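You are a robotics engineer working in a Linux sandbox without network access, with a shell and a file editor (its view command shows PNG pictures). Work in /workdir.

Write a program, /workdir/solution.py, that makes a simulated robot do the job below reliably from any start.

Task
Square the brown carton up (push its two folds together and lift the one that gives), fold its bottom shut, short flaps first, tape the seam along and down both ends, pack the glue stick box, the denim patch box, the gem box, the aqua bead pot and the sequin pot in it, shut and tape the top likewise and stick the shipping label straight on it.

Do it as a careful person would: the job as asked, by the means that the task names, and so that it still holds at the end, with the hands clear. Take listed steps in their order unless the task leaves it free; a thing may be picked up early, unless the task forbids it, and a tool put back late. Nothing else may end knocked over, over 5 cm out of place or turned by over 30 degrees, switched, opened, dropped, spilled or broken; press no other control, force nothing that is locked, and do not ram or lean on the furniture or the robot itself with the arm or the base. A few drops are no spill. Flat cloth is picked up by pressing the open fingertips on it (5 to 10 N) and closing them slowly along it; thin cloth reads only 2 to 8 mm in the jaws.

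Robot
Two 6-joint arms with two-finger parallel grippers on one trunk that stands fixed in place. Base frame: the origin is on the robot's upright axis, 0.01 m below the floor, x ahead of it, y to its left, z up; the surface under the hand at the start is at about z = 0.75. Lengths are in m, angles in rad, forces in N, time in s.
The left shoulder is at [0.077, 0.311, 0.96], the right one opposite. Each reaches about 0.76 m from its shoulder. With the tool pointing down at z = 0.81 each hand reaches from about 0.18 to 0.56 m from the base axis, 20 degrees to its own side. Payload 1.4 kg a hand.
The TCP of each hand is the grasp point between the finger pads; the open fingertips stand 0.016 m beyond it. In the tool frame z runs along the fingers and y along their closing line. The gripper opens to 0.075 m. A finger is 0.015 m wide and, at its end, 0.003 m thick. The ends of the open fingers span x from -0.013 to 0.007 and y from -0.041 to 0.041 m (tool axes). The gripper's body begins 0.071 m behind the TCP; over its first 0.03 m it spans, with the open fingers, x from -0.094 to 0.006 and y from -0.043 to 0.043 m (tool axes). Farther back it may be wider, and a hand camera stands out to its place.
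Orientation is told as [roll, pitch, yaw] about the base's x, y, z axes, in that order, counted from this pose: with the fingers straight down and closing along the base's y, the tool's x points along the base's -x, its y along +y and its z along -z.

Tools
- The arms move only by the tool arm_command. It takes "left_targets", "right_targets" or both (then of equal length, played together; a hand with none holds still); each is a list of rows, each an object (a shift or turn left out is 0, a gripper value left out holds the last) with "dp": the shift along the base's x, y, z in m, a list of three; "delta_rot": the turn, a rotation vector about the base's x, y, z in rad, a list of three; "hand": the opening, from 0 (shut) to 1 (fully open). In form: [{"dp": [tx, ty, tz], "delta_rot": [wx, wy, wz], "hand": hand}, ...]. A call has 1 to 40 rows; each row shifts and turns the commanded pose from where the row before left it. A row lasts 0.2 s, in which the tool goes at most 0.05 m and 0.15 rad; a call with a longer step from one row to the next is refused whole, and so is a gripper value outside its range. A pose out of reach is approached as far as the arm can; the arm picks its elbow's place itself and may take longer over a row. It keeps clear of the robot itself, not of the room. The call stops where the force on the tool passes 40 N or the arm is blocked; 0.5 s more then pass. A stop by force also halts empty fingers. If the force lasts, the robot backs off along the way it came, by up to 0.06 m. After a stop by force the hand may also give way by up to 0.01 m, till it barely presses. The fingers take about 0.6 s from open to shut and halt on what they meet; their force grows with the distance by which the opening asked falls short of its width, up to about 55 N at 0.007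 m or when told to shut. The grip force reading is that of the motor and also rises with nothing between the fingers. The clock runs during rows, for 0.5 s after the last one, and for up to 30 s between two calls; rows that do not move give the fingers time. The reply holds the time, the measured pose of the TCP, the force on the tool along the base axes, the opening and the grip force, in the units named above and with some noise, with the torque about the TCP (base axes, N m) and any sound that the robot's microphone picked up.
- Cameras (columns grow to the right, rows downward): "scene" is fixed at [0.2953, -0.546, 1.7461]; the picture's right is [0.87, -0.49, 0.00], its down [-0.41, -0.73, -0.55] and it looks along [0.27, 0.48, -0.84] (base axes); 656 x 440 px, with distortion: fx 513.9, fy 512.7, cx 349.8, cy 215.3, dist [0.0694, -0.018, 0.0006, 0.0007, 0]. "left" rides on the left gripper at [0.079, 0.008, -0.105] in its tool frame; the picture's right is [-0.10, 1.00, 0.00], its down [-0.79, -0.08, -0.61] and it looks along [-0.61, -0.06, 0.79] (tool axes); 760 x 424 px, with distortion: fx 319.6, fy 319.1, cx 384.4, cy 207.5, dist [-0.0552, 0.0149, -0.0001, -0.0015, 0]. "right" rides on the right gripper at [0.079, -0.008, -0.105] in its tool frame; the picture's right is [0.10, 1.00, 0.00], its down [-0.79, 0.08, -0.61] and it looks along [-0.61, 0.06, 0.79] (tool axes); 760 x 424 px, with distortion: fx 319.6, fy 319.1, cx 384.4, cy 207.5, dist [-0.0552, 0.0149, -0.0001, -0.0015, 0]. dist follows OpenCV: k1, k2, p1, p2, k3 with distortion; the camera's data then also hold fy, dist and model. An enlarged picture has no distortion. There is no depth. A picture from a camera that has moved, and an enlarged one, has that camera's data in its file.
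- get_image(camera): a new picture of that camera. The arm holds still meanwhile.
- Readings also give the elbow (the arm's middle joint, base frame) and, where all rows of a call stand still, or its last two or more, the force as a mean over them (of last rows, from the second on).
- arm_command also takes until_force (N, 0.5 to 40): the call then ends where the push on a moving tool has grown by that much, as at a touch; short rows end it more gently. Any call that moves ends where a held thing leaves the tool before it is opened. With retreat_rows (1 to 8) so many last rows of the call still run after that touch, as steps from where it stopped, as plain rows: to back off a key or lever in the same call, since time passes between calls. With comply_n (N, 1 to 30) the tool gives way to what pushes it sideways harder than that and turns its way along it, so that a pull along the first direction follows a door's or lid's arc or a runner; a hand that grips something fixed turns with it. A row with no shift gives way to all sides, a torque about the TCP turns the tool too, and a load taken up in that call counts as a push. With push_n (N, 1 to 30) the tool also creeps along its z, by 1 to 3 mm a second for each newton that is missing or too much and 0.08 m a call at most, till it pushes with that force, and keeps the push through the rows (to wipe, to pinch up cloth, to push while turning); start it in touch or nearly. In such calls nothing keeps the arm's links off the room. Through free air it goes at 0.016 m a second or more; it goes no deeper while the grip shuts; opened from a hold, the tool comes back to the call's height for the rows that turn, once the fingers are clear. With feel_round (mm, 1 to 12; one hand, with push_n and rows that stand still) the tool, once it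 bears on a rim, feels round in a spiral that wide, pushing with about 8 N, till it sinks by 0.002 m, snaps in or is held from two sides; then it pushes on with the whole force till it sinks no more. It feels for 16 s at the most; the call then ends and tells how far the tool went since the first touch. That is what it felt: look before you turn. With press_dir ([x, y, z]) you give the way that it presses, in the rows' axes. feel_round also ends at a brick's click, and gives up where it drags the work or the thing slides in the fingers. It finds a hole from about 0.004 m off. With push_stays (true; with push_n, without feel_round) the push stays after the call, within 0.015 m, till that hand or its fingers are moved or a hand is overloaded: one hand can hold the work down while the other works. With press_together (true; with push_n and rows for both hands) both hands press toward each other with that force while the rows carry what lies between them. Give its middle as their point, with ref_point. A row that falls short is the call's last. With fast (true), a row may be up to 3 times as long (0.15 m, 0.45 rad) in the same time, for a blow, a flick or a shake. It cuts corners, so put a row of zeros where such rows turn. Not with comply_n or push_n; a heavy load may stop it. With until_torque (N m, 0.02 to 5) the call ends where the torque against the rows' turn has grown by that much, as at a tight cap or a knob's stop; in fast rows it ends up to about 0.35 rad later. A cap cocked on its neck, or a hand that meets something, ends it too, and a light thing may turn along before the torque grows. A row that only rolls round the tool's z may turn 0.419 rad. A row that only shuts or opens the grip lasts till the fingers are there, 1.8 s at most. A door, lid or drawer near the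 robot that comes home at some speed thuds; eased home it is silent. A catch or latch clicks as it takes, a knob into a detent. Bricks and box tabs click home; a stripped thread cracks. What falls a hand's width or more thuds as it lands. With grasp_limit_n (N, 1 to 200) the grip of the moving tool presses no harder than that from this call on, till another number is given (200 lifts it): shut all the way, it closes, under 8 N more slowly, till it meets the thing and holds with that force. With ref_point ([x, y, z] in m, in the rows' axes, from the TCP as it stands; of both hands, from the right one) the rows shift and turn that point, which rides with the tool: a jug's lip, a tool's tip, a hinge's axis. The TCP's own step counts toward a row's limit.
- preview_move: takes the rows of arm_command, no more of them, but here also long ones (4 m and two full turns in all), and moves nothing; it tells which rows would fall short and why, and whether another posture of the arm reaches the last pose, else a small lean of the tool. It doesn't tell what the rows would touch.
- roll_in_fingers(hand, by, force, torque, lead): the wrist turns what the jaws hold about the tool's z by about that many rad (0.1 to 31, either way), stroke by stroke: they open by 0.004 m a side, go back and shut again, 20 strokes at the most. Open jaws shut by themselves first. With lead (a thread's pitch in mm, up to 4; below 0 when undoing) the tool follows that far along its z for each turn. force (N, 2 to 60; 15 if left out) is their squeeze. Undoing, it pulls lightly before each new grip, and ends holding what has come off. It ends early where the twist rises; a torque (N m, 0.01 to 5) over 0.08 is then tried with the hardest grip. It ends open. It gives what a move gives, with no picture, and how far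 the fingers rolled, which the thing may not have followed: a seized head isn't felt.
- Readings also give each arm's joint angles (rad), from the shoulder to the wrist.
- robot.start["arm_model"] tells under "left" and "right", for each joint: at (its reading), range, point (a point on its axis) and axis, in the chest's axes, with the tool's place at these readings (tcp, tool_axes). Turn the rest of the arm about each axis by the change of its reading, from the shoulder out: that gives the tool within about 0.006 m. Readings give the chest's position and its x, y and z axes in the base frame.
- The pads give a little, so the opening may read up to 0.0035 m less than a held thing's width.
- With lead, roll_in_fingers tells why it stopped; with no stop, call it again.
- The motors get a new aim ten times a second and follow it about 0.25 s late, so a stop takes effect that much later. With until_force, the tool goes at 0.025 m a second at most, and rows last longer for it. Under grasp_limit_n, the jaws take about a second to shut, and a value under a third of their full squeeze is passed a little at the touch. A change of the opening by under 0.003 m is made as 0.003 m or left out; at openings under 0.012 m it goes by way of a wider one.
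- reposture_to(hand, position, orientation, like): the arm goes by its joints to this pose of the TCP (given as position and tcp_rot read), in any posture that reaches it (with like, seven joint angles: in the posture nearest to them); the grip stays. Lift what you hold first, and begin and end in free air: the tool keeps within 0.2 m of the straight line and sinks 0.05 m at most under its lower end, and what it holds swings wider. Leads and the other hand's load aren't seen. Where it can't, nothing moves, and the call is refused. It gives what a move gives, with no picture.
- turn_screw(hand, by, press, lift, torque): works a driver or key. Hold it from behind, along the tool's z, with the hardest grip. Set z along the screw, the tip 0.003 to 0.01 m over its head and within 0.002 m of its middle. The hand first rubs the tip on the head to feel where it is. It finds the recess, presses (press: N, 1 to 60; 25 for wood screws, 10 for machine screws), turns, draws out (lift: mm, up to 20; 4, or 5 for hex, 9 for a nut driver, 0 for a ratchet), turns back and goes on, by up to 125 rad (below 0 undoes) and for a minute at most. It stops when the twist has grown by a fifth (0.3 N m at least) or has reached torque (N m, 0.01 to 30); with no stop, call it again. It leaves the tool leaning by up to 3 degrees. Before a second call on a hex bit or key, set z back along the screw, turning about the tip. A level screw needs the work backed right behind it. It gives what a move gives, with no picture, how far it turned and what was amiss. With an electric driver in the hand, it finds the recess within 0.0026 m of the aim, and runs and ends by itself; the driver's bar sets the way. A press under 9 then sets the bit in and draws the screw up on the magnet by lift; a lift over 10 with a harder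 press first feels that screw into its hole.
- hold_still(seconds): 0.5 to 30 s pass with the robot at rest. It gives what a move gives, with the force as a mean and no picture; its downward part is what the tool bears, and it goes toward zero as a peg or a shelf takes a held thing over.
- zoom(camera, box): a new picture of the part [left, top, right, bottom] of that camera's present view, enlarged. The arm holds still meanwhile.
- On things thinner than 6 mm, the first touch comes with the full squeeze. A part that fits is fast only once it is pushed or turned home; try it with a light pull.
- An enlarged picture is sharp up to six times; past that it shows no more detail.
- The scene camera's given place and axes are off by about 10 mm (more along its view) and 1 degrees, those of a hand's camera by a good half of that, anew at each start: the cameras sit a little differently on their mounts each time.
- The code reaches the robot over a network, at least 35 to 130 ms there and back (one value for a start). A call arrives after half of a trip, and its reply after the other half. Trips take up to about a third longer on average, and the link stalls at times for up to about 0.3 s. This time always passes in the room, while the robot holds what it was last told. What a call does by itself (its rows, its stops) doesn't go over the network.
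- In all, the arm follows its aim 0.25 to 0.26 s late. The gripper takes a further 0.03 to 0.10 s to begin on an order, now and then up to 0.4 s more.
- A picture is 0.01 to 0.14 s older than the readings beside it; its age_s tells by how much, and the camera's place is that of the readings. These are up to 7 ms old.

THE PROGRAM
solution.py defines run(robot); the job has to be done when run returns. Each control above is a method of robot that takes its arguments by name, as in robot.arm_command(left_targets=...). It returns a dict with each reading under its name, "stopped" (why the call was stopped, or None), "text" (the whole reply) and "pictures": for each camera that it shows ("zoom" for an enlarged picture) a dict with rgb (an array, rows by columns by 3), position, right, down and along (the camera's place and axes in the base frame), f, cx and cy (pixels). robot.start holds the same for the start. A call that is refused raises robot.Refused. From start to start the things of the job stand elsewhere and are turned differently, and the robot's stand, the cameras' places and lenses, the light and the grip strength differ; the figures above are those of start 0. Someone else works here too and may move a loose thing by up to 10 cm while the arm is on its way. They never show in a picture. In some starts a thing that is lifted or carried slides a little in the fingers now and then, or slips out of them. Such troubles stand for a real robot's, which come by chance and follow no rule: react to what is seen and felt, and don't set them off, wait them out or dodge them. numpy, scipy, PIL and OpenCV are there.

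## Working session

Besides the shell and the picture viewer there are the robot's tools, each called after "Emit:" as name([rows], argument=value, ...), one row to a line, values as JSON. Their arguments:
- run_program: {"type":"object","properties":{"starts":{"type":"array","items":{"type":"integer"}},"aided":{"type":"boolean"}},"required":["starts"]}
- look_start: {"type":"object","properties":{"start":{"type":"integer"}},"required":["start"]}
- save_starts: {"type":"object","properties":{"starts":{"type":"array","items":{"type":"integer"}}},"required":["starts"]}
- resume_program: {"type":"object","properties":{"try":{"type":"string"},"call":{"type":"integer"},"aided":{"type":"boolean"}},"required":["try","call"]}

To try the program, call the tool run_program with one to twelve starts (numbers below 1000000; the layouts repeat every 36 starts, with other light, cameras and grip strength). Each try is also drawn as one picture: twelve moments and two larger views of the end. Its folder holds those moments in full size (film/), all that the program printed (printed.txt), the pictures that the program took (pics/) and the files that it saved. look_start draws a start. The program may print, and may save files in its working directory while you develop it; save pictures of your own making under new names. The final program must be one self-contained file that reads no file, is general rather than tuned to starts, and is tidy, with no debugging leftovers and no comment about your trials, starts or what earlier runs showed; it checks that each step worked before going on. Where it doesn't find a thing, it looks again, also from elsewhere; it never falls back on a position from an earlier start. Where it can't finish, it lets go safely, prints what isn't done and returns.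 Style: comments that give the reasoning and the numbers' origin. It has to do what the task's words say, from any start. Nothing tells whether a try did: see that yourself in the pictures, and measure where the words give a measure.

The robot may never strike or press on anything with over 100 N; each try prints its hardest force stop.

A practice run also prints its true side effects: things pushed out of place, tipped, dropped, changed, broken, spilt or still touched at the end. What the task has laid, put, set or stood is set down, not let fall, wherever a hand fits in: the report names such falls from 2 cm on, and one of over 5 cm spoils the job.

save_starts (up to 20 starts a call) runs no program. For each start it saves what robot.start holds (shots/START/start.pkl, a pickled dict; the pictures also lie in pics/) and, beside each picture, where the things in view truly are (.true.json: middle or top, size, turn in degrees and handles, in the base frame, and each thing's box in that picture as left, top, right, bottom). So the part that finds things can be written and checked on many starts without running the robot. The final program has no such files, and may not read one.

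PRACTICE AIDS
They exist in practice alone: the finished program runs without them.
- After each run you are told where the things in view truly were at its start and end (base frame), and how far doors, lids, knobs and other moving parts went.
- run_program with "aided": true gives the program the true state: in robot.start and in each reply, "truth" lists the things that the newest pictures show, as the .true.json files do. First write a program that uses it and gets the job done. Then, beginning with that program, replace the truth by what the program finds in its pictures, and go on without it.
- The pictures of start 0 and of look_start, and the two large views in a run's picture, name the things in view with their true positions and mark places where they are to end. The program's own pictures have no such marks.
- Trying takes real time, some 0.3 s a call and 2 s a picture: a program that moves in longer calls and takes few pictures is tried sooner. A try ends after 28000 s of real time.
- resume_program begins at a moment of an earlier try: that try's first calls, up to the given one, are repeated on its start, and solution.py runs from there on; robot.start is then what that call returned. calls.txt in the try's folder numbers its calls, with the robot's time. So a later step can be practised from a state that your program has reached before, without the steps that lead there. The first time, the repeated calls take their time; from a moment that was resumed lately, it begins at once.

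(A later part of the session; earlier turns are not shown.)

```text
truly, at the end (base frame, m): brown carton middle [0.542, -0.069, 0.797], turned -52.0 degrees; gem box middle [0.495, -0.209, 0.765], turned 128.0 degrees; aqua bead pot middle [0.563, -0.177, 0.771], turned 57.0 degrees; sequin pot middle [0.556, -0.129, 0.775], turned 35.0 degrees; shipping label middle [0.696, -0.414, 0.82], turned -90.0 degrees; brown carton back top flap middle [0.407, -0.178, 0.891], turned to 0.6 degrees (shut 90.0, open 0.0); red tape gun middle [0.485, -0.47, 0.774], turned -10.0 degrees; brown carton back wall middle [0.407, -0.179, 0.797], turned to 91.0 degrees (shut 90.0, open 0.0); brown carton right top flap middle [0.523, -0.188, 0.856], turned to 73.4 degrees (shut 90.0, open 0.0); brown carton right wall middle [0.549, -0.22, 0.797], turned to 89.0 degrees (shut 90.0, open 0.0); brown carton back bottom flap middle [0.441, -0.152, 0.747], turned to 90.0 degrees (shut 90.0, open 0.0)
truly, parts that move: brown carton right bottom flap turns from 90 (shut) to 0 (open) degrees: -0 at the start, -0 to 154 on the way, 89.7 at the end; brown carton back bottom flap turns from 90 (shut) to 0 (open) degrees: 0 at the start, -7.9 to 90.4 on the way, 90 at the end; brown carton back wall turns from 90 (shut) to 0 (open) degrees: 178 at the start, 45.9 to 178 on the way, 91 at the end; brown carton front bottom flap turns from 90 (shut) to 0 (open) degrees: 0 at the start, -1.6 to 90.4 on the way, 90 at the end; brown carton left bottom flap turns from 90 (shut) to 0 (open) degrees: 0 at the start, -5 to 152.5 on the way, 89.7 at the end; brown carton left wall turns from 90 (shut) to 0 (open) degrees: 2 at the start, 2 to 134.1 on the way, 89 at the end; brown carton left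 top flap turns from 90 (shut) to 0 (open) degrees: 0 at the start, -54 to 141.4 on the way, 86.1 at the end; brown carton front top flap turns from 90 (shut) to 0 (open) degrees: 0 at the start, -7.8 to 2.2 on the way, 0.9 at the end
While packing: a move was cut short (stopped in row 4 (left hand): the held thing left the tool; the commanded pose is now the measured one).
While packing: the sequin pot is no longer in the left hand.
While folding the short top flaps: a short flap springs back.
While folding the short top flaps: a short flap springs back.
While folding the short top flaps: a short flap springs back.
While folding the short top flaps: a short flap springs back.
While folding the short top flaps: a short flap springs back.
While folding the short top flaps: a short flap springs back.
While folding the short top flaps: a short flap springs back.
Not done: folding the short top flaps, folding the long top flaps, taping the top, sticking the label on.

start 3025: the program ran to its end; ended at 2248 s after 1104 calls; force stops 0; side effects: none; picture: runs/084_start3025/film.png
truly, at the start (base frame, m): brown carton middle [0.354, 0.058, 0.74], turned -66.0 degrees; glue stick box middle [0.521, 0.338, 0.758], turned -89.0 degrees; brown carton inside top [0.313, 0.04, 0.827], turned -66.0 degrees; denim patch box middle [0.441, 0.337, 0.757], turned -89.0 degrees; gem box middle [0.359, 0.335, 0.759], turned -89.0 degrees; aqua bead pot middle [0.281, 0.379, 0.765], turned -89.0 degrees; sequin pot middle [0.282, 0.289, 0.765], turned -89.0 degrees; shipping label middle [0.573, -0.242, 0.814], turned -111.0 degrees; brown carton left bottom flap middle [0.257, 0.054, 0.747], turned to 0.0 degrees (shut 90.0, open 0.0); brown carton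 front bottom flap middle [0.268, 0.02, 0.74], turned to 0.0 degrees (shut 90.0, open 0.0); brown carton left wall middle [0.339, 0.09, 0.747], turned to 2.0 degrees (shut 90.0, open 0.0); brown carton back bottom flap middle [0.335, -0.136, 0.75], turned to 0.0 degrees (shut 90.0, open 0.0); brown carton back wall middle [0.421, -0.098, 0.75], turned to 178.0 degrees (shut 90.0, open 0.0); brown carton left top flap middle [0.422, 0.126, 0.747], turned to 0.0 degrees (shut 90.0, open 0.0); brown carton front top flap middle [0.44, 0.095, 0.74], turned to 0.0 degrees (shut 90.0, open 0.0); brown carton back top flap middle [0.507, -0.06, 0.75], turned to 0.0 degrees (shut 90.0, open 0.0)
truly, at the end (base frame, m): brown carton middle [0.526, 0.074, 0.791], turned -30.0 degrees; shipping label middle [0.433, -0.021, 0.843], turned -121.0 degrees; red tape gun middle [0.341, -0.351, 0.767], turned -8.0 degrees; order board middle [0.401, 0.336, 0.742], turned -89.0 degrees; yellow backdrop cloth middle [0.542, -0.663, 0.765], its own corners [[0.489, -0.554, 0.739], [0.549, -0.62, 0.739], [0.599, -0.722, 0.767], [0.587, -0.613, 0.756]], 18% lying open; denim shorts middle [0.619, 0.556, 0.772], its own corners (two of the hem, then the upper outer ends) [[0.604, 0.512, 0.74], [0.734, 0.509, 0.74], [0.743, 0.613, 0.744], [0.597, 0.652, 0.741]], the middle of its top edge [0.696, 0.569, 0.74], 18% lying open
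truly, parts that move: brown carton left bottom flap turns from 90 (shut) to 0 (open) degrees: 0 at the start, -0.3 to 151.5 on the way, 89.7 at the end; brown carton front bottom flap turns from 90 (shut) to 0 (open) degrees: 0 at the start, -2.1 to 90.3 on the way, 90 at the end; brown carton left wall turns from 90 (shut) to 0 (open) degrees: 2 at the start, 2 to 135 on the way, 89.4 at the end; brown carton back bottom flap turns from 90 (shut) to 0 (open) degrees: 0 at the start, -7.4 to 90.3 on the way, 90 at the end; brown carton back wall turns from 90 (shut) to 0 (open) degrees: 178 at the start, 45 to 178 on the way, 90.6 at the end; brown carton left top flap turns from 90 (shut) to 0 (open) degrees: 0 at the start, -54.1 to 141.4 on the way, 89.9 at the end; brown carton front top flap turns from 90 (shut) to 0 (open) degrees: 0 at the start, -6.8 to 90.3 on the way, 90.1 at the end; brown carton back top flap turns from 90 (shut) to 0 (open) degrees: 0 at the start, -0.9 to 90.3 on the way, 90.2 at the end
The carton is packed, taped and labelled.

start 3026: the program ran to its end; ended at 1902 s after 942 calls; force stops 0; side effects: none; picture: runs/084_start3026/film.png
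truly, at the start (base frame, m): brown carton middle [0.448, 0.097, 0.733], turned -87.0 degrees; glue stick box middle [0.389, 0.377, 0.751], turned 85.0 degrees; brown carton inside top [0.403, 0.095, 0.819], turned -87.0 degrees; denim patch box middle [0.469, 0.37, 0.75], turned 85.0 degrees; gem box middle [0.55, 0.363, 0.752], turned 85.0 degrees; aqua bead pot middle [0.624, 0.312, 0.758], turned 85.0 degrees; sequin pot middle [0.632, 0.401, 0.758], turned 85.0 degrees; shipping label middle [0.67, -0.236, 0.806], turned -87.0 degrees; brown carton back bottom flap middle [0.363, -0.077, 0.742], turned to 0.0 degrees (shut 90.0, open 0.0); brown carton front bottom flap middle [0.354, 0.092, 0.733], turned to 0.0 degrees (shut 90.0, open 0.0); brown carton left bottom flap middle [0.356, 0.128, 0.739], turned to 0.0 degrees (shut 90.0, open 0.0); brown carton back wall middle [0.457, -0.072, 0.742], turned to 178.0 degrees (shut 90.0, open 0.0); brown carton left wall middle [0.446, 0.132, 0.739], turned to 2.0 degrees (shut 90.0, open 0.0); brown carton back top flap middle [0.551, -0.067, 0.742], turned to 0.0 degrees (shut 90.0, open 0.0); brown carton front top flap middle [0.541, 0.102, 0.733], turned to 0.0 degrees (shut 90.0, open 0.0); brown carton left top flap middle [0.536, 0.137, 0.739], turned to 0.0 degrees (shut 90.0, open 0.0)
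truly, at the end (base frame, m): brown carton middle [0.383, -0.151, 0.783], turned 137.0 degrees; shipping label middle [0.448, -0.034, 0.836], turned -133.0 degrees; red tape gun middle [0.451, -0.319, 0.76], turned 3.0 degrees; order board middle [0.508, 0.367, 0.735], turned 85.0 degrees; brown carton front top flap middle [0.413, -0.119, 0.834], turned to 90.1 degrees (shut 90.0, open 0.0); brown carton left top flap middle [0.499, -0.141, 0.83], turned to 89.9 degrees (shut 90.0, open 0.0); denim shorts middle [0.59, 0.604, 0.764], its own corners (two of the hem, then the upper outer ends) [[0.582, 0.558, 0.732], [0.711, 0.574, 0.732], [0.705, 0.678, 0.736], [0.555, 0.696, 0.733]], the middle of its top edge [0.665, 0.629, 0.732], 18% lying open
truly, parts that move: brown carton back bottom flap turns from 90 (shut) to 0 (open) degrees: 0 at the start, -7.3 to 90.3 on the way, 90 at the end; brown carton front bottom flap turns from 90 (shut) to 0 (open) degrees: 0 at the start, -1.4 to 90.3 on the way, 90 at the end; brown carton left bottom flap turns from 90 (shut) to 0 (open) degrees: 0 at the start, -0.1 to 148.1 on the way, 89.7 at the end; brown carton back wall turns from 90 (shut) to 0 (open) degrees: 178 at the start, 45 to 178 on the way, 90.4 at the end; brown carton left wall turns from 90 (shut) to 0 (open) degrees: 2 at the start, 2 to 135 on the way, 89.6 at the end; brown carton back top flap turns from 90 (shut) to 0 (open) degrees: 0 at the start, -7.5 to 90.3 on the way, 89.8 at the end; brown carton front top flap turns from 90 (shut) to 0 (open) degrees: 0 at the start, 0 to 90.3 on the way, 90.1 at the end; brown carton left top flap turns from 90 (shut) to 0 (open) degrees: 0 at the start, -53.7 to 134 on the way, 89.9 at the end
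While taping the bottom: a move was cut short (stopped in row 7 (right hand): the held thing left the tool; the commanded pose is now the measured one).
The carton is packed, taped and labelled.

start 3027: the program ran to its end; ended at 1878 s after 967 calls; force stops 0; side effects: none; picture: runs/084_start3027/film.png
truly, at the start (base frame, m): brown carton middle [0.378, -0.121, 0.733], turned -98.0 degrees; glue stick box middle [0.629, 0.154, 0.751], turned -100.0 degrees; brown carton inside top [0.334, -0.114, 0.819], turned -98.0 degrees; denim patch box middle [0.55, 0.168, 0.75], turned -100.0 degrees; gem box middle [0.469, 0.183, 0.752], turned -100.0 degrees; aqua bead pot middle [0.4, 0.24, 0.758], turned -100.0 degrees; sequin pot middle [0.385, 0.152, 0.758], turned -100.0 degrees; shipping label middle [0.591, -0.394, 0.806], turned -90.0 degrees; brown carton left bottom flap middle [0.295, -0.073, 0.739], turned to 0.0 degrees (shut 90.0, open 0.0); brown carton front bottom flap middle [0.286, -0.107, 0.733], turned to 0.0 degrees (shut 90.0, open 0.0); brown carton left wall middle [0.384, -0.086, 0.739], turned to 2.0 degrees (shut 90.0, open 0.0); brown carton back bottom flap middle [0.261, -0.275, 0.742], turned to 0.0 degrees (shut 90.0, open 0.0); brown carton back wall middle [0.354, -0.289, 0.742], turned to 178.0 degrees (shut 90.0, open 0.0); brown carton left top flap middle [0.473, -0.099, 0.739], turned to 0.0 degrees (shut 90.0, open 0.0); brown carton front top flap middle [0.471, -0.134, 0.733], turned to 0.0 degrees (shut 90.0, open 0.0); brown carton right bottom flap middle [0.26, -0.31, 0.736], turned to -0.0 degrees (shut 90.0, open 0.0)
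truly, at the end (base frame, m): brown carton middle [0.506, -0.028, 0.783], turned -37.0 degrees; shipping label middle [0.452, -0.041, 0.836], turned -127.0 degrees; red tape gun middle [0.395, -0.522, 0.76], turned -3.0 degrees; brown carton back wall middle [0.398, -0.164, 0.783], turned to 88.6 degrees (shut 90.0, open 0.0); brown carton back top flap middle [0.424, -0.13, 0.834], turned to 90.1 degrees (shut 90.0, open 0.0); label feeder middle [0.617, -0.394, 0.768], turned -90.0 degrees; brown carton right top flap middle [0.515, -0.142, 0.83], turned to 90.0 degrees (shut 90.0, open 0.0)
truly, parts that move: brown carton left bottom flap turns from 90 (shut) to 0 (open) degrees: 0 at the start, 0 to 136.5 on the way, 89.7 at the end; brown carton front bottom flap turns from 90 (shut) to 0 (open) degrees: 0 at the start, -3.5 to 90.3 on the way, 90 at the end; brown carton left wall turns from 90 (shut) to 0 (open) degrees: 2 at the start, 2 to 135 on the way, 91.4 at the end; brown carton back bottom flap turns from 90 (shut) to 0 (open) degrees: 0 at the start, -7.8 to 90.3 on the way, 90 at the end; brown carton back wall turns from 90 (shut) to 0 (open) degrees: 178 at the start, 45 to 178 on the way, 88.6 at the end; brown carton left top flap turns from 90 (shut) to 0 (open) degrees: 0 at the start, -53.7 to 141.4 on the way, 90 at the end; brown carton front top flap turns from 90 (shut) to 0 (open) degrees: 0 at the start, -7.3 to 90.3 on the way, 90.3 at the end; brown carton right bottom flap turns from 90 (shut) to 0 (open) degrees: -0 at the start, -0 to 140.6 on the way, 89.7 at the end
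The carton is packed, taped and labelled.

start 3028: the program ran to its end; ended at 2032 s after 986 calls; force stops 0; side effects: none; picture: runs/084_start3028/film.png
truly, at the start (base frame, m): brown carton middle [0.529, -0.127, 0.748], turned -90.0 degrees; glue stick box middle [0.679, 0.164, 0.766], turned -87.0 degrees; brown carton inside top [0.485, -0.127, 0.835], turned -90.0 degrees; denim patch box middle [0.599, 0.16, 0.765], turned -87.0 degrees; gem box middle [0.517, 0.155, 0.767], turned -87.0 degrees; aqua bead pot middle [0.437, 0.195, 0.773], turned -87.0 degrees; sequin pot middle [0.442, 0.105, 0.773], turned -87.0 degrees; shipping label middle [0.76, -0.427, 0.821], turned -99.0 degrees; brown carton right bottom flap middle [0.44, -0.332, 0.751], turned to -0.0 degrees (shut 90.0, open 0.0); brown carton back bottom flap middle [0.436, -0.297, 0.758], turned to 0.0 degrees (shut 90.0, open 0.0); red tape gun middle [0.533, -0.516, 0.775], turned 6.0 degrees; brown carton back wall middle [0.53, -0.297, 0.758], turned to 178.0 degrees (shut 90.0, open 0.0); brown carton front bottom flap middle [0.436, -0.127, 0.748], turned to 0.0 degrees (shut 90.0, open 0.0)
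truly, at the end (base frame, m): brown carton middle [0.509, -0.073, 0.799], turned -43.0 degrees; shipping label middle [0.4, -0.15, 0.851], turned -133.0 degrees; brown carton back wall middle [0.39, -0.2, 0.799], turned to 90.3 degrees (shut 90.0, open 0.0); brown carton back top flap middle [0.42, -0.169, 0.849], turned to 90.2 degrees (shut 90.0, open 0.0); red tape gun middle [0.535, -0.515, 0.775], turned 5.0 degrees; brown carton right top flap middle [0.507, -0.191, 0.845], turned to 89.9 degrees (shut 90.0, open 0.0); brown carton right wall middle [0.538, -0.22, 0.799], turned to 89.7 degrees (shut 90.0, open 0.0); brown carton back bottom flap middle [0.42, -0.169, 0.748], turned to 90.0 degrees (shut 90.0, open 0.0); brown carton left top flap middle [0.392, -0.083, 0.845], turned to 89.9 degrees (shut 90.0, open 0.0); brown carton front top flap middle [0.479, -0.105, 0.849], turned to 89.6 degrees (shut 90.0, open 0.0)
truly, parts that move: brown carton right bottom flap turns from 90 (shut) to 0 (open) degrees: -0 at the start, -0.9 to 148.1 on the way, 89.7 at the end; brown carton back bottom flap turns from 90 (shut) to 0 (open) degrees: 0 at the start, -7.4 to 90.3 on the way, 90 at the end; brown carton back wall turns from 90 (shut) to 0 (open) degrees: 178 at the start, 45.4 to 178 on the way, 90.3 at the end; brown carton front bottom flap turns from 90 (shut) to 0 (open) degrees: 0 at the start, -2.4 to 90.4 on the way, 90 at the end; brown carton right wall turns from 90 (shut) to 0 (open) degrees: 2 at the start, 2 to 134.6 on the way, 89.7 at the end; brown carton left bottom flap turns from 90 (shut) to 0 (open) degrees: 0 at the start, -2.8 to 151.3 on the way, 89.7 at the end; brown carton left wall turns from 90 (shut) to 0 (open) degrees: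 2 at the start, 2 to 134.6 on the way, 89.7 at the end; brown carton left top flap turns from 90 (shut) to 0 (open) degrees: 0 at the start, -53.5 to 141.4 on the way, 89.9 at the end
The carton is packed, taped and labelled.

start 3029: the program ran to its end; ended at 2498 s after 1203 calls; force stops 0; side effects: none; picture: runs/084_start3029/film.png
truly, at the start (base frame, m): brown carton middle [0.493, 0.067, 0.747], turned -82.0 degrees; glue stick box middle [0.588, 0.39, 0.765], turned -75.0 degrees; brown carton inside top [0.448, 0.061, 0.833], turned -82.0 degrees; denim patch box middle [0.511, 0.369, 0.764], turned -75.0 degrees; gem box middle [0.432, 0.348, 0.766], turned -75.0 degrees; aqua bead pot middle [0.345, 0.371, 0.772], turned -75.0 degrees; sequin pot middle [0.368, 0.284, 0.772], turned -75.0 degrees; shipping label middle [0.741, -0.204, 0.82], turned -98.0 degrees; brown carton back bottom flap middle [0.423, -0.114, 0.756], turned to 0.0 degrees (shut 90.0, open 0.0); brown carton front bottom flap middle [0.4, 0.054, 0.747], turned to 0.0 degrees (shut 90.0, open 0.0); brown carton left bottom flap middle [0.399, 0.089, 0.754], turned to 0.0 degrees (shut 90.0, open 0.0); brown carton right bottom flap middle [0.432, -0.149, 0.75], turned to -0.0 degrees (shut 90.0, open 0.0); order board middle [0.472, 0.359, 0.749], turned -75.0 degrees; brown carton back wall middle [0.516, -0.102, 0.756], turned to 178.0 degrees (shut 90.0, open 0.0); brown carton left wall middle [0.488, 0.101, 0.754], turned to 2.0 degrees (shut 90.0, open 0.0); brown carton right wall middle [0.521, -0.137, 0.75], turned to 2.0 degrees (shut 90.0, open 0.0)
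truly, at the end (base frame, m): brown carton middle [0.54, 0.104, 0.797], turned -44.0 degrees; shipping label middle [0.425, 0.033, 0.85], turned -134.0 degrees; order board middle [0.472, 0.359, 0.749], turned -75.0 degrees; red tape gun middle [0.514, -0.333, 0.774], turned 7.0 degrees; brown carton left wall middle [0.392, 0.127, 0.797], turned to 90.4 degrees (shut 90.0, open 0.0); brown carton left top flap middle [0.422, 0.097, 0.844], turned to 89.9 degrees (shut 90.0, open 0.0)
truly, parts that move: brown carton back bottom flap turns from 90 (shut) to 0 (open) degrees: 0 at the start, -8.1 to 90.4 on the way, 90 at the end; brown carton front bottom flap turns from 90 (shut) to 0 (open) degrees: 0 at the start, -5.3 to 90.6 on the way, 90 at the end; brown carton left bottom flap turns from 90 (shut) to 0 (open) degrees: 0 at the start, -2.4 to 160.8 on the way, 89.7 at the end; brown carton right bottom flap turns from 90 (shut) to 0 (open) degrees: -0 at the start, -0 to 143.4 on the way, 89.7 at the end; brown carton back wall turns from 90 (shut) to 0 (open) degrees: 178 at the start, 46.5 to 178 on the way, 89.6 at the end; brown carton left wall turns from 90 (shut) to 0 (open) degrees: 2 at the start, 2 to 133.5 on the way, 90.4 at the end; brown carton right wall turns from 90 (shut) to 0 (open) degrees: 2 at the start, 2 to 133.5 on the way, 90.4 at the end; brown carton left top flap turns from 90 (shut) to 0 (open) degrees: 0 at the start, -52.8 to 141.4 on the way, 89.9 at the end
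While finding the things: the hand cameras see too little to measure the arms by.
While folding the short bottom flaps: the carton can't be made out.
The carton is packed, taped and labelled.

start 3030: the program ran to its end; ended at 1988 s after 1021 calls; force stops 0; side effects: none; picture: runs/084_start3030/film.png
truly, at the start (base frame, m): brown carton middle [0.521, -0.092, 0.744], turned -96.0 degrees; glue stick box middle [0.61, 0.222, 0.762], turned -88.0 degrees; brown carton inside top [0.477, -0.087, 0.83], turned -96.0 degrees; denim patch box middle [0.53, 0.218, 0.761], turned -88.0 degrees; gem box middle [0.448, 0.215, 0.763], turned -88.0 degrees; aqua bead pot middle [0.369, 0.256, 0.769], turned -88.0 degrees; sequin pot middle [0.372, 0.166, 0.769], turned -88.0 degrees; shipping label middle [0.709, -0.388, 0.817], turned -91.0 degrees; brown carton right bottom flap middle [0.41, -0.286, 0.747], turned to -0.0 degrees (shut 90.0, open 0.0); red tape gun middle [0.499, -0.489, 0.771], turned 2.0 degrees; brown carton back bottom flap middle [0.41, -0.251, 0.754], turned to 0.0 degrees (shut 90.0, open 0.0); brown carton right wall middle [0.499, -0.296, 0.747], turned to 2.0 degrees (shut 90.0, open 0.0); brown carton back wall middle [0.503, -0.261, 0.754], turned to 178.0 degrees (shut 90.0, open 0.0); brown carton right top flap middle [0.589, -0.305, 0.747], turned to -0.0 degrees (shut 90.0, open 0.0); order board middle [0.49, 0.217, 0.746], turned -88.0 degrees
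truly, at the end (base frame, m): brown carton middle [0.494, 0.0, 0.794], turned -37.0 degrees; shipping label middle [0.393, -0.088, 0.847], turned -127.0 degrees; red tape gun middle [0.501, -0.49, 0.771], turned 2.0 degrees; brown carton back wall middle [0.389, -0.139, 0.794], turned to 89.9 degrees (shut 90.0, open 0.0); brown carton back top flap middle [0.415, -0.104, 0.845], turned to 90.2 degrees (shut 90.0, open 0.0); order board middle [0.491, 0.217, 0.746], turned -88.0 degrees
truly, parts that move: brown carton right bottom flap turns from 90 (shut) to 0 (open) degrees: -0 at the start, -0.4 to 133.6 on the way, 89.7 at the end; brown carton back bottom flap turns from 90 (shut) to 0 (open) degrees: 0 at the start, -6.9 to 90.3 on the way, 90 at the end; brown carton right wall turns from 90 (shut) to 0 (open) degrees: 2 at the start, 2 to 90.5 on the way, 90.1 at the end; brown carton back wall turns from 90 (shut) to 0 (open) degrees: 178 at the start, 45 to 178 on the way, 89.9 at the end; brown carton right top flap turns from 90 (shut) to 0 (open) degrees: -0 at the start, -52.7 to 136 on the way, 89.9 at the end; brown carton left bottom flap turns from 90 (shut) to 0 (open) degrees: 0 at the start, -2.7 to 155.9 on the way, 89.7 at the end; brown carton front bottom flap turns from 90 (shut) to 0 (open) degrees: 0 at the start, -2.2 to 90.4 on the way, 90 at the end; brown carton left wall turns from 90 (shut) to 0 (open) degrees: 2 at the start, 2 to 135 on the way, 90.1 at the end
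The carton is packed, taped and labelled.

start 3031: the program ran to its end; ended at 2642 s after 1299 calls; force stops 0; side effects: none; picture: runs/084_start3031/film.png
truly, at the start (base frame, m): brown carton middle [0.408, 0.055, 0.738], turned -30.0 degrees; glue stick box middle [0.563, 0.292, 0.756], turned -103.0 degrees; brown carton inside top [0.385, 0.017, 0.824], turned -30.0 degrees; denim patch box middle [0.485, 0.31, 0.755], turned -103.0 degrees; gem box middle [0.405, 0.328, 0.757], turned -103.0 degrees; aqua bead pot middle [0.339, 0.389, 0.763], turned -103.0 degrees; sequin pot middle [0.319, 0.301, 0.763], turned -103.0 degrees; shipping label middle [0.624, -0.244, 0.811], turned -102.0 degrees; brown carton left bottom flap middle [0.332, -0.005, 0.745], turned to 0.0 degrees (shut 90.0, open 0.0); brown carton front bottom flap middle [0.36, -0.026, 0.738], turned to 0.0 degrees (shut 90.0, open 0.0); brown carton left wall middle [0.378, 0.073, 0.745], turned to 2.0 degrees (shut 90.0, open 0.0); order board middle [0.446, 0.319, 0.74], turned -103.0 degrees; brown carton left top flap middle [0.423, 0.15, 0.745], turned to 0.0 degrees (shut 90.0, open 0.0); brown carton front top flap middle [0.456, 0.136, 0.738], turned to 0.0 degrees (shut 90.0, open 0.0); brown carton back bottom flap middle [0.507, -0.112, 0.747], turned to 0.0 degrees (shut 90.0, open 0.0); brown carton back wall middle [0.554, -0.031, 0.747], turned to 178.0 degrees (shut 90.0, open 0.0)
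truly, at the end (base frame, m): brown carton middle [0.453, -0.111, 0.788], turned 152.0 degrees; shipping label middle [0.447, -0.06, 0.841], turned -120.0 degrees; red tape gun middle [0.446, -0.394, 0.765], turned -1.0 degrees; order board middle [0.446, 0.319, 0.74], turned -103.0 degrees
truly, parts that move: brown carton left bottom flap turns from 90 (shut) to 0 (open) degrees: 0 at the start, 0 to 136.2 on the way, 89.7 at the end; brown carton front bottom flap turns from 90 (shut) to 0 (open) degrees: 0 at the start, 0 to 90.3 on the way, 90 at the end; brown carton left wall turns from 90 (shut) to 0 (open) degrees: 2 at the start, 2 to 133.6 on the way, 90.3 at the end; brown carton left top flap turns from 90 (shut) to 0 (open) degrees: 0 at the start, -52.5 to 136 on the way, 89.9 at the end; brown carton front top flap turns from 90 (shut) to 0 (open) degrees: 0 at the start, -0.3 to 90.3 on the way, 90.2 at the end; brown carton back bottom flap turns from 90 (shut) to 0 (open) degrees: 0 at the start, -8.3 to 90.3 on the way, 90 at the end; brown carton back wall turns from 90 (shut) to 0 (open) degrees: 178 at the start, 46.4 to 178 on the way, 89.7 at the end; brown carton right bottom flap turns from 90 (shut) to 0 (open) degrees: -0 at the start, -3.5 to 148.8 on the way, 89.7 at the end
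While laying the tape gun ready: a move was cut short (stopped in row 7 (right hand): the held thing left the tool; the commanded pose is now the measured one).
While squaring the carton up: a move was cut short (stopped in row 6 (left hand): the arm was blocked (hand on something outside); the commanded pose is now the measured one).
While turning the carton over: the carton fell back.
While turning the carton over: the carton fell back.
While turning the carton over: the carton fell back.
The carton is packed, taped and labelled.

start 3032: the program ran to its end; ended at 1986 s after 988 calls; force stops 0; side effects: none; picture: runs/084_start3032/film.png
truly, at the start (base frame, m): brown carton middle [0.377, -0.063, 0.748], turned -107.0 degrees; glue stick box middle [0.287, 0.245, 0.766], turned 92.0 degrees; brown carton inside top [0.335, -0.05, 0.834], turned -107.0 degrees; denim patch box middle [0.367, 0.247, 0.765], turned 92.0 degrees; gem box middle [0.449, 0.25, 0.767], turned 92.0 degrees; aqua bead pot middle [0.528, 0.207, 0.773], turned 92.0 degrees; sequin pot middle [0.525, 0.297, 0.773], turned 92.0 degrees; shipping label middle [0.582, -0.371, 0.821], turned -87.0 degrees; brown carton front bottom flap middle [0.287, -0.036, 0.748], turned to 0.0 degrees (shut 90.0, open 0.0); brown carton left bottom flap middle [0.301, -0.004, 0.754], turned to 0.0 degrees (shut 90.0, open 0.0); brown carton left wall middle [0.387, -0.03, 0.754], turned to 2.0 degrees (shut 90.0, open 0.0); brown carton back bottom flap middle [0.238, -0.199, 0.757], turned to 0.0 degrees (shut 90.0, open 0.0); brown carton back wall middle [0.328, -0.226, 0.757], turned to 178.0 degrees (shut 90.0, open 0.0); brown carton left top flap middle [0.473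, -0.056, 0.754], turned to 0.0 degrees (shut 90.0, open 0.0); brown carton front top flap middle [0.467, -0.091, 0.748], turned to 0.0 degrees (shut 90.0, open 0.0); brown carton right bottom flap middle [0.231, -0.233, 0.751], turned to -0.0 degrees (shut 90.0, open 0.0)
truly, at the end (base frame, m): brown carton middle [0.508, 0.03, 0.798], turned -35.0 degrees; shipping label middle [0.457, 0.017, 0.851], turned -124.0 degrees; red tape gun middle [0.359, -0.432, 0.775], turned -21.0 degrees; order board middle [0.407, 0.249, 0.75], turned 92.0 degrees; denim shorts middle [0.578, 0.464, 0.779], its own corners (two of the hem, then the upper outer ends) [[0.566, 0.419, 0.747], [0.696, 0.424, 0.747], [0.698, 0.529, 0.751], [0.55, 0.558, 0.748]], the middle of its top edge [0.654, 0.482, 0.747], 18% lying open; label feeder middle [0.608, -0.37, 0.783], turned -87.0 degrees; brown carton back wall middle [0.406, -0.111, 0.798], turned to 88.7 degrees (shut 90.0, open 0.0)
truly, parts that move: brown carton front bottom flap turns from 90 (shut) to 0 (open) degrees: 0 at the start, -3.2 to 90.4 on the way, 90 at the end; brown carton left bottom flap turns from 90 (shut) to 0 (open) degrees: 0 at the start, -1.1 to 151.8 on the way, 89.7 at the end; brown carton left wall turns from 90 (shut) to 0 (open) degrees: 2 at the start, 2 to 135 on the way, 91.3 at the end; brown carton back bottom flap turns from 90 (shut) to 0 (open) degrees: 0 at the start, -8.2 to 90.3 on the way, 90 at the end; brown carton back wall turns from 90 (shut) to 0 (open) degrees: 178 at the start, 45 to 178 on the way, 88.7 at the end; brown carton left top flap turns from 90 (shut) to 0 (open) degrees: 0 at the start, -52.8 to 141.4 on the way, 90 at the end; brown carton front top flap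 turns from 90 (shut) to 0 (open) degrees: 0 at the start, -7.9 to 90.3 on the way, 90.3 at the end; brown carton right bottom flap turns from 90 (shut) to 0 (open) degrees: -0 at the start, -0 to 150.2 on the way, 89.7 at the end
The carton is packed, taped and labelled.
```

```bash
cd /workdir && ls runs/084_start3024 && cat runs/084_start3024/printed.txt && ls runs/084_start3024/pics | wc -l && wc -l dev/k*.py && cat dev/k85_pack.py
```

```text
calls.txt
film
film.png
pics
printed.txt
solution.py
While packing: a move was cut short (stopped in row 4 (left hand): the held thing left the tool; the commanded pose is now the measured one).
While packing: the sequin pot is no longer in the left hand.
While folding the short top flaps: a short flap springs back.
While folding the short top flaps: a short flap springs back.
While folding the short top flaps: a short flap springs back.
While folding the short top flaps: a short flap springs back.
While folding the short top flaps: a short flap springs back.
While folding the short top flaps: a short flap springs back.
While folding the short top flaps: a short flap springs back.
Not done: folding the short top flaps, folding the long top flaps, taping the top, sticking the label on.
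448
   229 dev/k10_base.py
   159 dev/k20_arms.py
   223 dev/k30_plan.py
   113 dev/k40_things.py
   103 dev/k45_calib.py
   241 dev/k50_bench.py
   184 dev/k60_eyes.py
   287 dev/k65_find.py
   388 dev/k70_carton.py
   150 dev/k75_flaps.py
   203 dev/k80_tape.py
   183 dev/k85_pack.py
   173 dev/k90_label.py
   130 dev/k95_main.py
  2766 total


# ----------------------------------------------------------------------------
# Packing
# ----------------------------------------------------------------------------
ITEM_GRIP = 12.0  # many times their weight, yet gentle on thin card and plastic
# Two rows along the carton. The fingers' roots leave no room to set anything nearer to a long wall.
SLOTS = {"aqua bead pot": (-0.087, -0.034), "gem box": (-0.074, 0.036), "sequin pot": (-0.03, -0.034),
         "glue stick box": (0.03, 0.037), "denim patch box": (0.056, -0.033)}


def carton_floor(bench):
    return Pose(vec(*bench.carton.lid.p[:2], bench.table + 2 * CARD), bench.carton.lid.R)


def opening_for(name):
    return min(ITEM_SIZES[name][1] + 0.026, FULL_OPENING)


def slanted(grips, angles, opening):
    """The jaws may close at a slant, since the thing rights itself; the lower fingertip has to stay over the ground."""
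    return grips.turned(angles[:, None] * EX).shifted(np.outer(np.maximum(TIP[2] + 0.002 + opening / 2 * np.abs(angles) - grips.p[:, 2], 0), EZ))


def item_grips(bench, name, steepest, choices):
    """Ways to pick a thing up, each with each of some other `choices`: the hand's pose, the grip, its lean, the choice and the cost."""
    long, wide, high = ITEM_SIZES[name]
    turn, lean, slant, along, choice = grid(
        np.arange(0, 360, 20 if long == wide else 180) * DEG, np.arange(-20, steepest + 1, 5) * DEG,
        np.linspace(-1, 1, 7) * (12 if "pot" in name else 18) * DEG, [0] if "pot" in name else np.linspace(-1, 1, 7) * (long / 2 - 0.014), choices)
    grips = Pose(vec(along, 0, max(0.02, high - 0.012)), down(0, lean))
    picks = bench.places[name] @ planar(0, 0, 0, turn) @ slanted(grips, slant, opening_for(name))
    return picks, grips, lean, choice, (slant / 0.2) ** 2 + (along / 0.04) ** 2 + lean**2


def plan_packing(bench, name):
    wide, (x, y), floor = ITEM_SIZES[name][1], SLOTS[ITEM_OF[name]], carton_floor(bench)
    pick, grip, lean, inward, cost = item_grips(bench, name, 40, vec(3, 8, 13) * DEG)
    put = floor @ planar(x, y, 0, np.pi) @ slanted(grip, -np.sign(y) * inward, wide)
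    # On the way in, hand and camera keep to the middle; up there the arm reaches only with a leaning hand, the more so the farther off.
    root = floor.inv() @ ARM_ROOT[LEFT]
    least, aside = np.interp(length(root[:2]), (0.46, 0.57), (0.3, 0.7)), 0.6 * unit(root)[1]
    entry = [floor @ Pose(vec(-0.09 * np.sin(a), -0.07 * b, z), down(np.pi, a, b))
             for a, b, z in ((np.maximum(lean, least + 0.3), aside, 0.215), (np.maximum(lean, least), 0.6 * aside, 0.11))]
    strokes = stacked([pick.shifted(0.05 * EZ), pick, *entry, put.shifted(0.04 * EZ), put], 1)
    # The camera has to stay on the inner side of the short flap, or else its bracket would shove the carton along.
    flap = bench.carton.flap_frames()[TOP, bench.carton.left_to_right(SHORT_WALLS)[LEFT]]
    cost = cost + (inward / 0.25) ** 2 + excess((flap.inv() @ put @ bench.mounts[LEFT]).p[:, 2], 0.01, -0.01)
    score, plan = bench.weigh({LEFT: (strokes, cost)}, {LEFT: [opening_for(name) - 0.01] * 2 + [wide - 0.01] * 4},
                              touched=(CARTON, name, BOARD), alone=True)
    return score, (plan,)


def plan_fetching(bench, name):
    """Scored plan for moving a thing to a free place within easy reach, wholly on the board or wholly off it."""
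    x, y, yaw = grid(np.arange(0.3, 0.55, 0.015), np.arange(0.1, 0.55, 0.015), np.arange(-60, 91, 30) * DEG)
    points = planar(x, y, bench.table, yaw)[:, None] @ border(*ITEM_SIZES[name][:2], 0)
    off_board = bench.things([BOARD]).distance(points)
    on_board = off_board.max(1) < 0.001
    places = planar(x, y, bench.table + BOARD_HEIGHT * on_board, yaw)
    costs = (((x - 0.42) / 0.08) ** 2 + ((y - 0.36) / 0.2) ** 2 + 0.2 * yaw**2 + crowding(bench.without(name).without(BOARD), points, 0.04)
             + excess(bench.carton.boxes().distance(points).min(1), 0.12, -0.03) + footing(bench, places.p + 0.03 * EX))
    place = places[np.where(on_board | (off_board.min(1) > 0.025), costs, np.inf).argmin()]
    pick, grip, _, turn, cost = item_grips(bench, name, 60, (0, np.pi))
    put = place @ planar(0, 0, 0, turn) @ grip
    strokes = stacked([pick.shifted(0.05 * EZ), pick, put.shifted(0.05 * EZ), put], 1)
    score, plan = bench.weigh({LEFT: (strokes, cost)}, {LEFT: opening_for(name) - 0.01}, touched=(name, BOARD), alone=True)
    return score, (plan, place)


def rate_putting(bench, name):
    """How well a thing would go in, if it lay within easy reach."""
    return plan_packing(bench.supposing(places={name: planar(0.42, 0.38, bench.table + 0.05, np.pi / 2)}), name)[0]


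def rate_packing(bench):
    score, (_, bent) = plan_bend(bench, bench.carton.left_to_right(SHORT_WALLS), OUTWARD)
    return score + sum(rate_putting(bench.supposing(carton=bent), item) for item in ITEMS) / 2


def packing_wish(x, y, yaw):
    return ((x - 0.42) / 0.05) ** 2 + (y / 0.08) ** 2 + ((yaw - 40) / 30) ** 2


def move_item(bench, name, what, make_plan):
    """Take a thing and set it down as the plan says, and go back the way that the hand came. Returns the plan's details."""
    arms, wide = bench.arms, ITEM_SIZES[name][1]
    plan, *details = approach(bench, name, f"{what} the {name}", lambda: [make_plan(bench, name)], opening_for(name))
    stroke = plan[LEFT]
    bench.take(LEFT, name, stroke[1], wide - 0.001, ITEM_GRIP)
    bench.travel({LEFT: stroke[2]})
    arms.move({LEFT: stroke[2:-1]}, speed=0.06)
    arms.settle(LEFT, tolerance=0.003, tries=2)
    arms.move({LEFT: stroke[-1]}, speed=0.04)
    bench.check_hold(LEFT)
    require(arms.pose(LEFT).p[2] - stroke[-1].p[2] < 0.045, f"the {name} did not go down")
    bench.forget_hold(LEFT)
    arms.jaws({LEFT: wide + 0.008})
    arms.move({LEFT: stroke[-2:1:-1]}, speed=0.08)
    return details


def draw_nearer(bench, name):
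    """Hook the shut fingertips behind a thing that is too far to grip, and pull it toward the left arm."""
    def plans():
        place, (long, wide, high) = bench.places[name], ITEM_SIZES[name]
        out = unit((place.p - ARM_ROOT[LEFT]) * (1, 1, 0))
        out = out if long == wide else place.R[:, 1] * np.sign(place.R[:, 1] @ out)
        tips = place.p + np.outer(wide / 2 + vec(0.025, 0.025, -0.085, -0.075), out) + np.outer(0.009 + vec(0.05, 0, 0, 0.05), EZ)
        cost = tilt(ATTITUDES) ** 2 + 2 * dot(ATTITUDES[..., 0], out) ** 2 + excess(overhang(ATTITUDES, -out), 0.55, 0.2)
        score, plan = bench.weigh({LEFT: (Pose(tips, ATTITUDES[:, None]) @ Pose(-TIP), cost)}, {LEFT: 0}, touched=(name, BOARD), alone=True)
        return [(score, (plan,))]

    stroke = approach(bench, name, f"reach the {name}", plans, 0)[0][LEFT]
    bench.arms.settle(LEFT)
    for pose in stroke[1:]:
        bench.arms.move({LEFT: pose}, speed=0.04)
    find(bench, name, stroke[2].p)


def pack_item(bench, name):
    """Where the thing is hard to get at, the carton is first carried away from it or the thing is brought nearer."""
    def awkwardness():
        return plan_packing(bench, name)[0] - rate_putting(bench, name)

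    if bench.carton.boxes().distance(bench.places[name].p) < 0.12 and awkwardness() > 4 or rate_putting(bench, name) > HOPELESS / 2:
        bring_carton(bench, TOP, lambda there: plan_packing(there, name)[0] + rate_packing(there), packing_wish)
    if awkwardness() > 4 and plan_fetching(bench, name)[0] > 4:
        draw_nearer(bench, name)
    if awkwardness() > max(plan_fetching(bench, name)[0] + 1, 3):
        bench.places[name], = move_item(bench, name, "fetch", plan_fetching)
    move_item(bench, name, "pack", plan_packing)
    bench.packed.add(ITEM_OF[name])
    find_carton(bench)


def shown_inside(bench, items):
    """Those of the items that show in the carton: by their colour or, the upright pots in the order given, by a lid."""
    floor, cell = carton_floor(bench), 0.002
    view, = bench.look(floor.p, {RIGHT: EZ}, 0.36)
    bench.arms.jaws({RIGHT: 0})  # for a second picture, of what the open fingers hide
    second, = bench.views(RIGHT)
    pixels = view.project(floor @ vec(np.arange(-LONG / 2, LONG / 2, cell)[:, None], np.arange(-SHORT / 2, SHORT / 2, cell), 0.03))
    first, second = [(sample(each.colours, pixels, HIDDEN), sample(each.rgb[..., 1], pixels, 0)) for each in (view, second)]
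    seen, light = np.where(first[0] == HIDDEN, second, first)
    seen[(seen == ORANGE) & (light > 1.6 * np.median(light[seen & CARDBOARD > 0]))] = YELLOW  # the walls' brown light tints it
    coloured = {item: ndimage.binary_opening(seen & colour > 0, np.ones((2, 2))) for item, colour in ITEM_COLOURS.items()}
    boxes = np.any([cv2.morphologyEx(np.uint8(mask), cv2.MORPH_CLOSE, np.ones((25, 25))) for mask in coloured.values()], 0)
    pale = ndimage.binary_opening((seen & (PALE | MIXED) > 0) & ~boxes, np.ones((5, 5)))
    # A disc 0.034 wide fits into a lid, but not into a box's white field.
    disc = cv2.getStructuringElement(cv2.MORPH_ELLIPSE, (17, 17))
    wide = cv2.morphologyEx(cv2.medianBlur(np.uint8(seen & (PALE | MIXED | HIDDEN) > 0), 5), cv2.MORPH_OPEN, disc)
    lids = (pale & wide).sum() * cell**2 / (np.pi * 0.024**2)
    shown = [item for item in items if coloured[item].sum() > 60]  # an eighth of a box's rim
    return shown + [item for item in items if "pot" in item and item not in shown][:int(lids + 0.7)]


def take_stock(bench):
    """Look into the carton, and on the table for whatever is neither there nor in a known place."""
    gone = sorted(set(ITEMS) - set(map(ITEM_OF.get, bench.places)), key=lambda item: item not in bench.packed)
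    inside = shown_inside(bench, gone)
    bench.packed.update(inside)
    for item in set(gone) - set(inside):
        spots = np.linspace(*bench.last_ways[item], 3)[:2]
        views = sum((look_about(bench, near, eyes, 0.6) for near in spots for eyes in VIEWPOINTS), [])
        if locate(bench, [item + how for how in WAYS_TO_LIE], views, spots[1], 0.5):
            name, place = bench.places.popitem()
            bench.packed.add(item)
            if (np.abs(carton_floor(bench).inv() @ place.p)[:2] > (LONG / 2, SHORT / 2)).any():
                bench.places[name] = place
                bench.packed.remove(item)


def pack(bench):
    if not bench.packed:
        bring_carton(bench, TOP, rate_packing, packing_wish)
    if bench.carton.flaps[TOP, SHORT_WALLS].max() > -12 * DEG:
        # The hand with its camera is nearly as long as the carton, so the short flaps have to make way.
        bend_flaps(bench, [bench.carton.left_to_right(SHORT_WALLS)], OUTWARD)
    while waiting := [name for name in bench.places if name in ITEM_OF]:
        pack_item(bench, min(waiting, key=lambda name: plan_packing(bench, name)[0]))
    take_stock(bench)
    require(bench.packed == set(ITEMS), "not all things are in the carton")
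```

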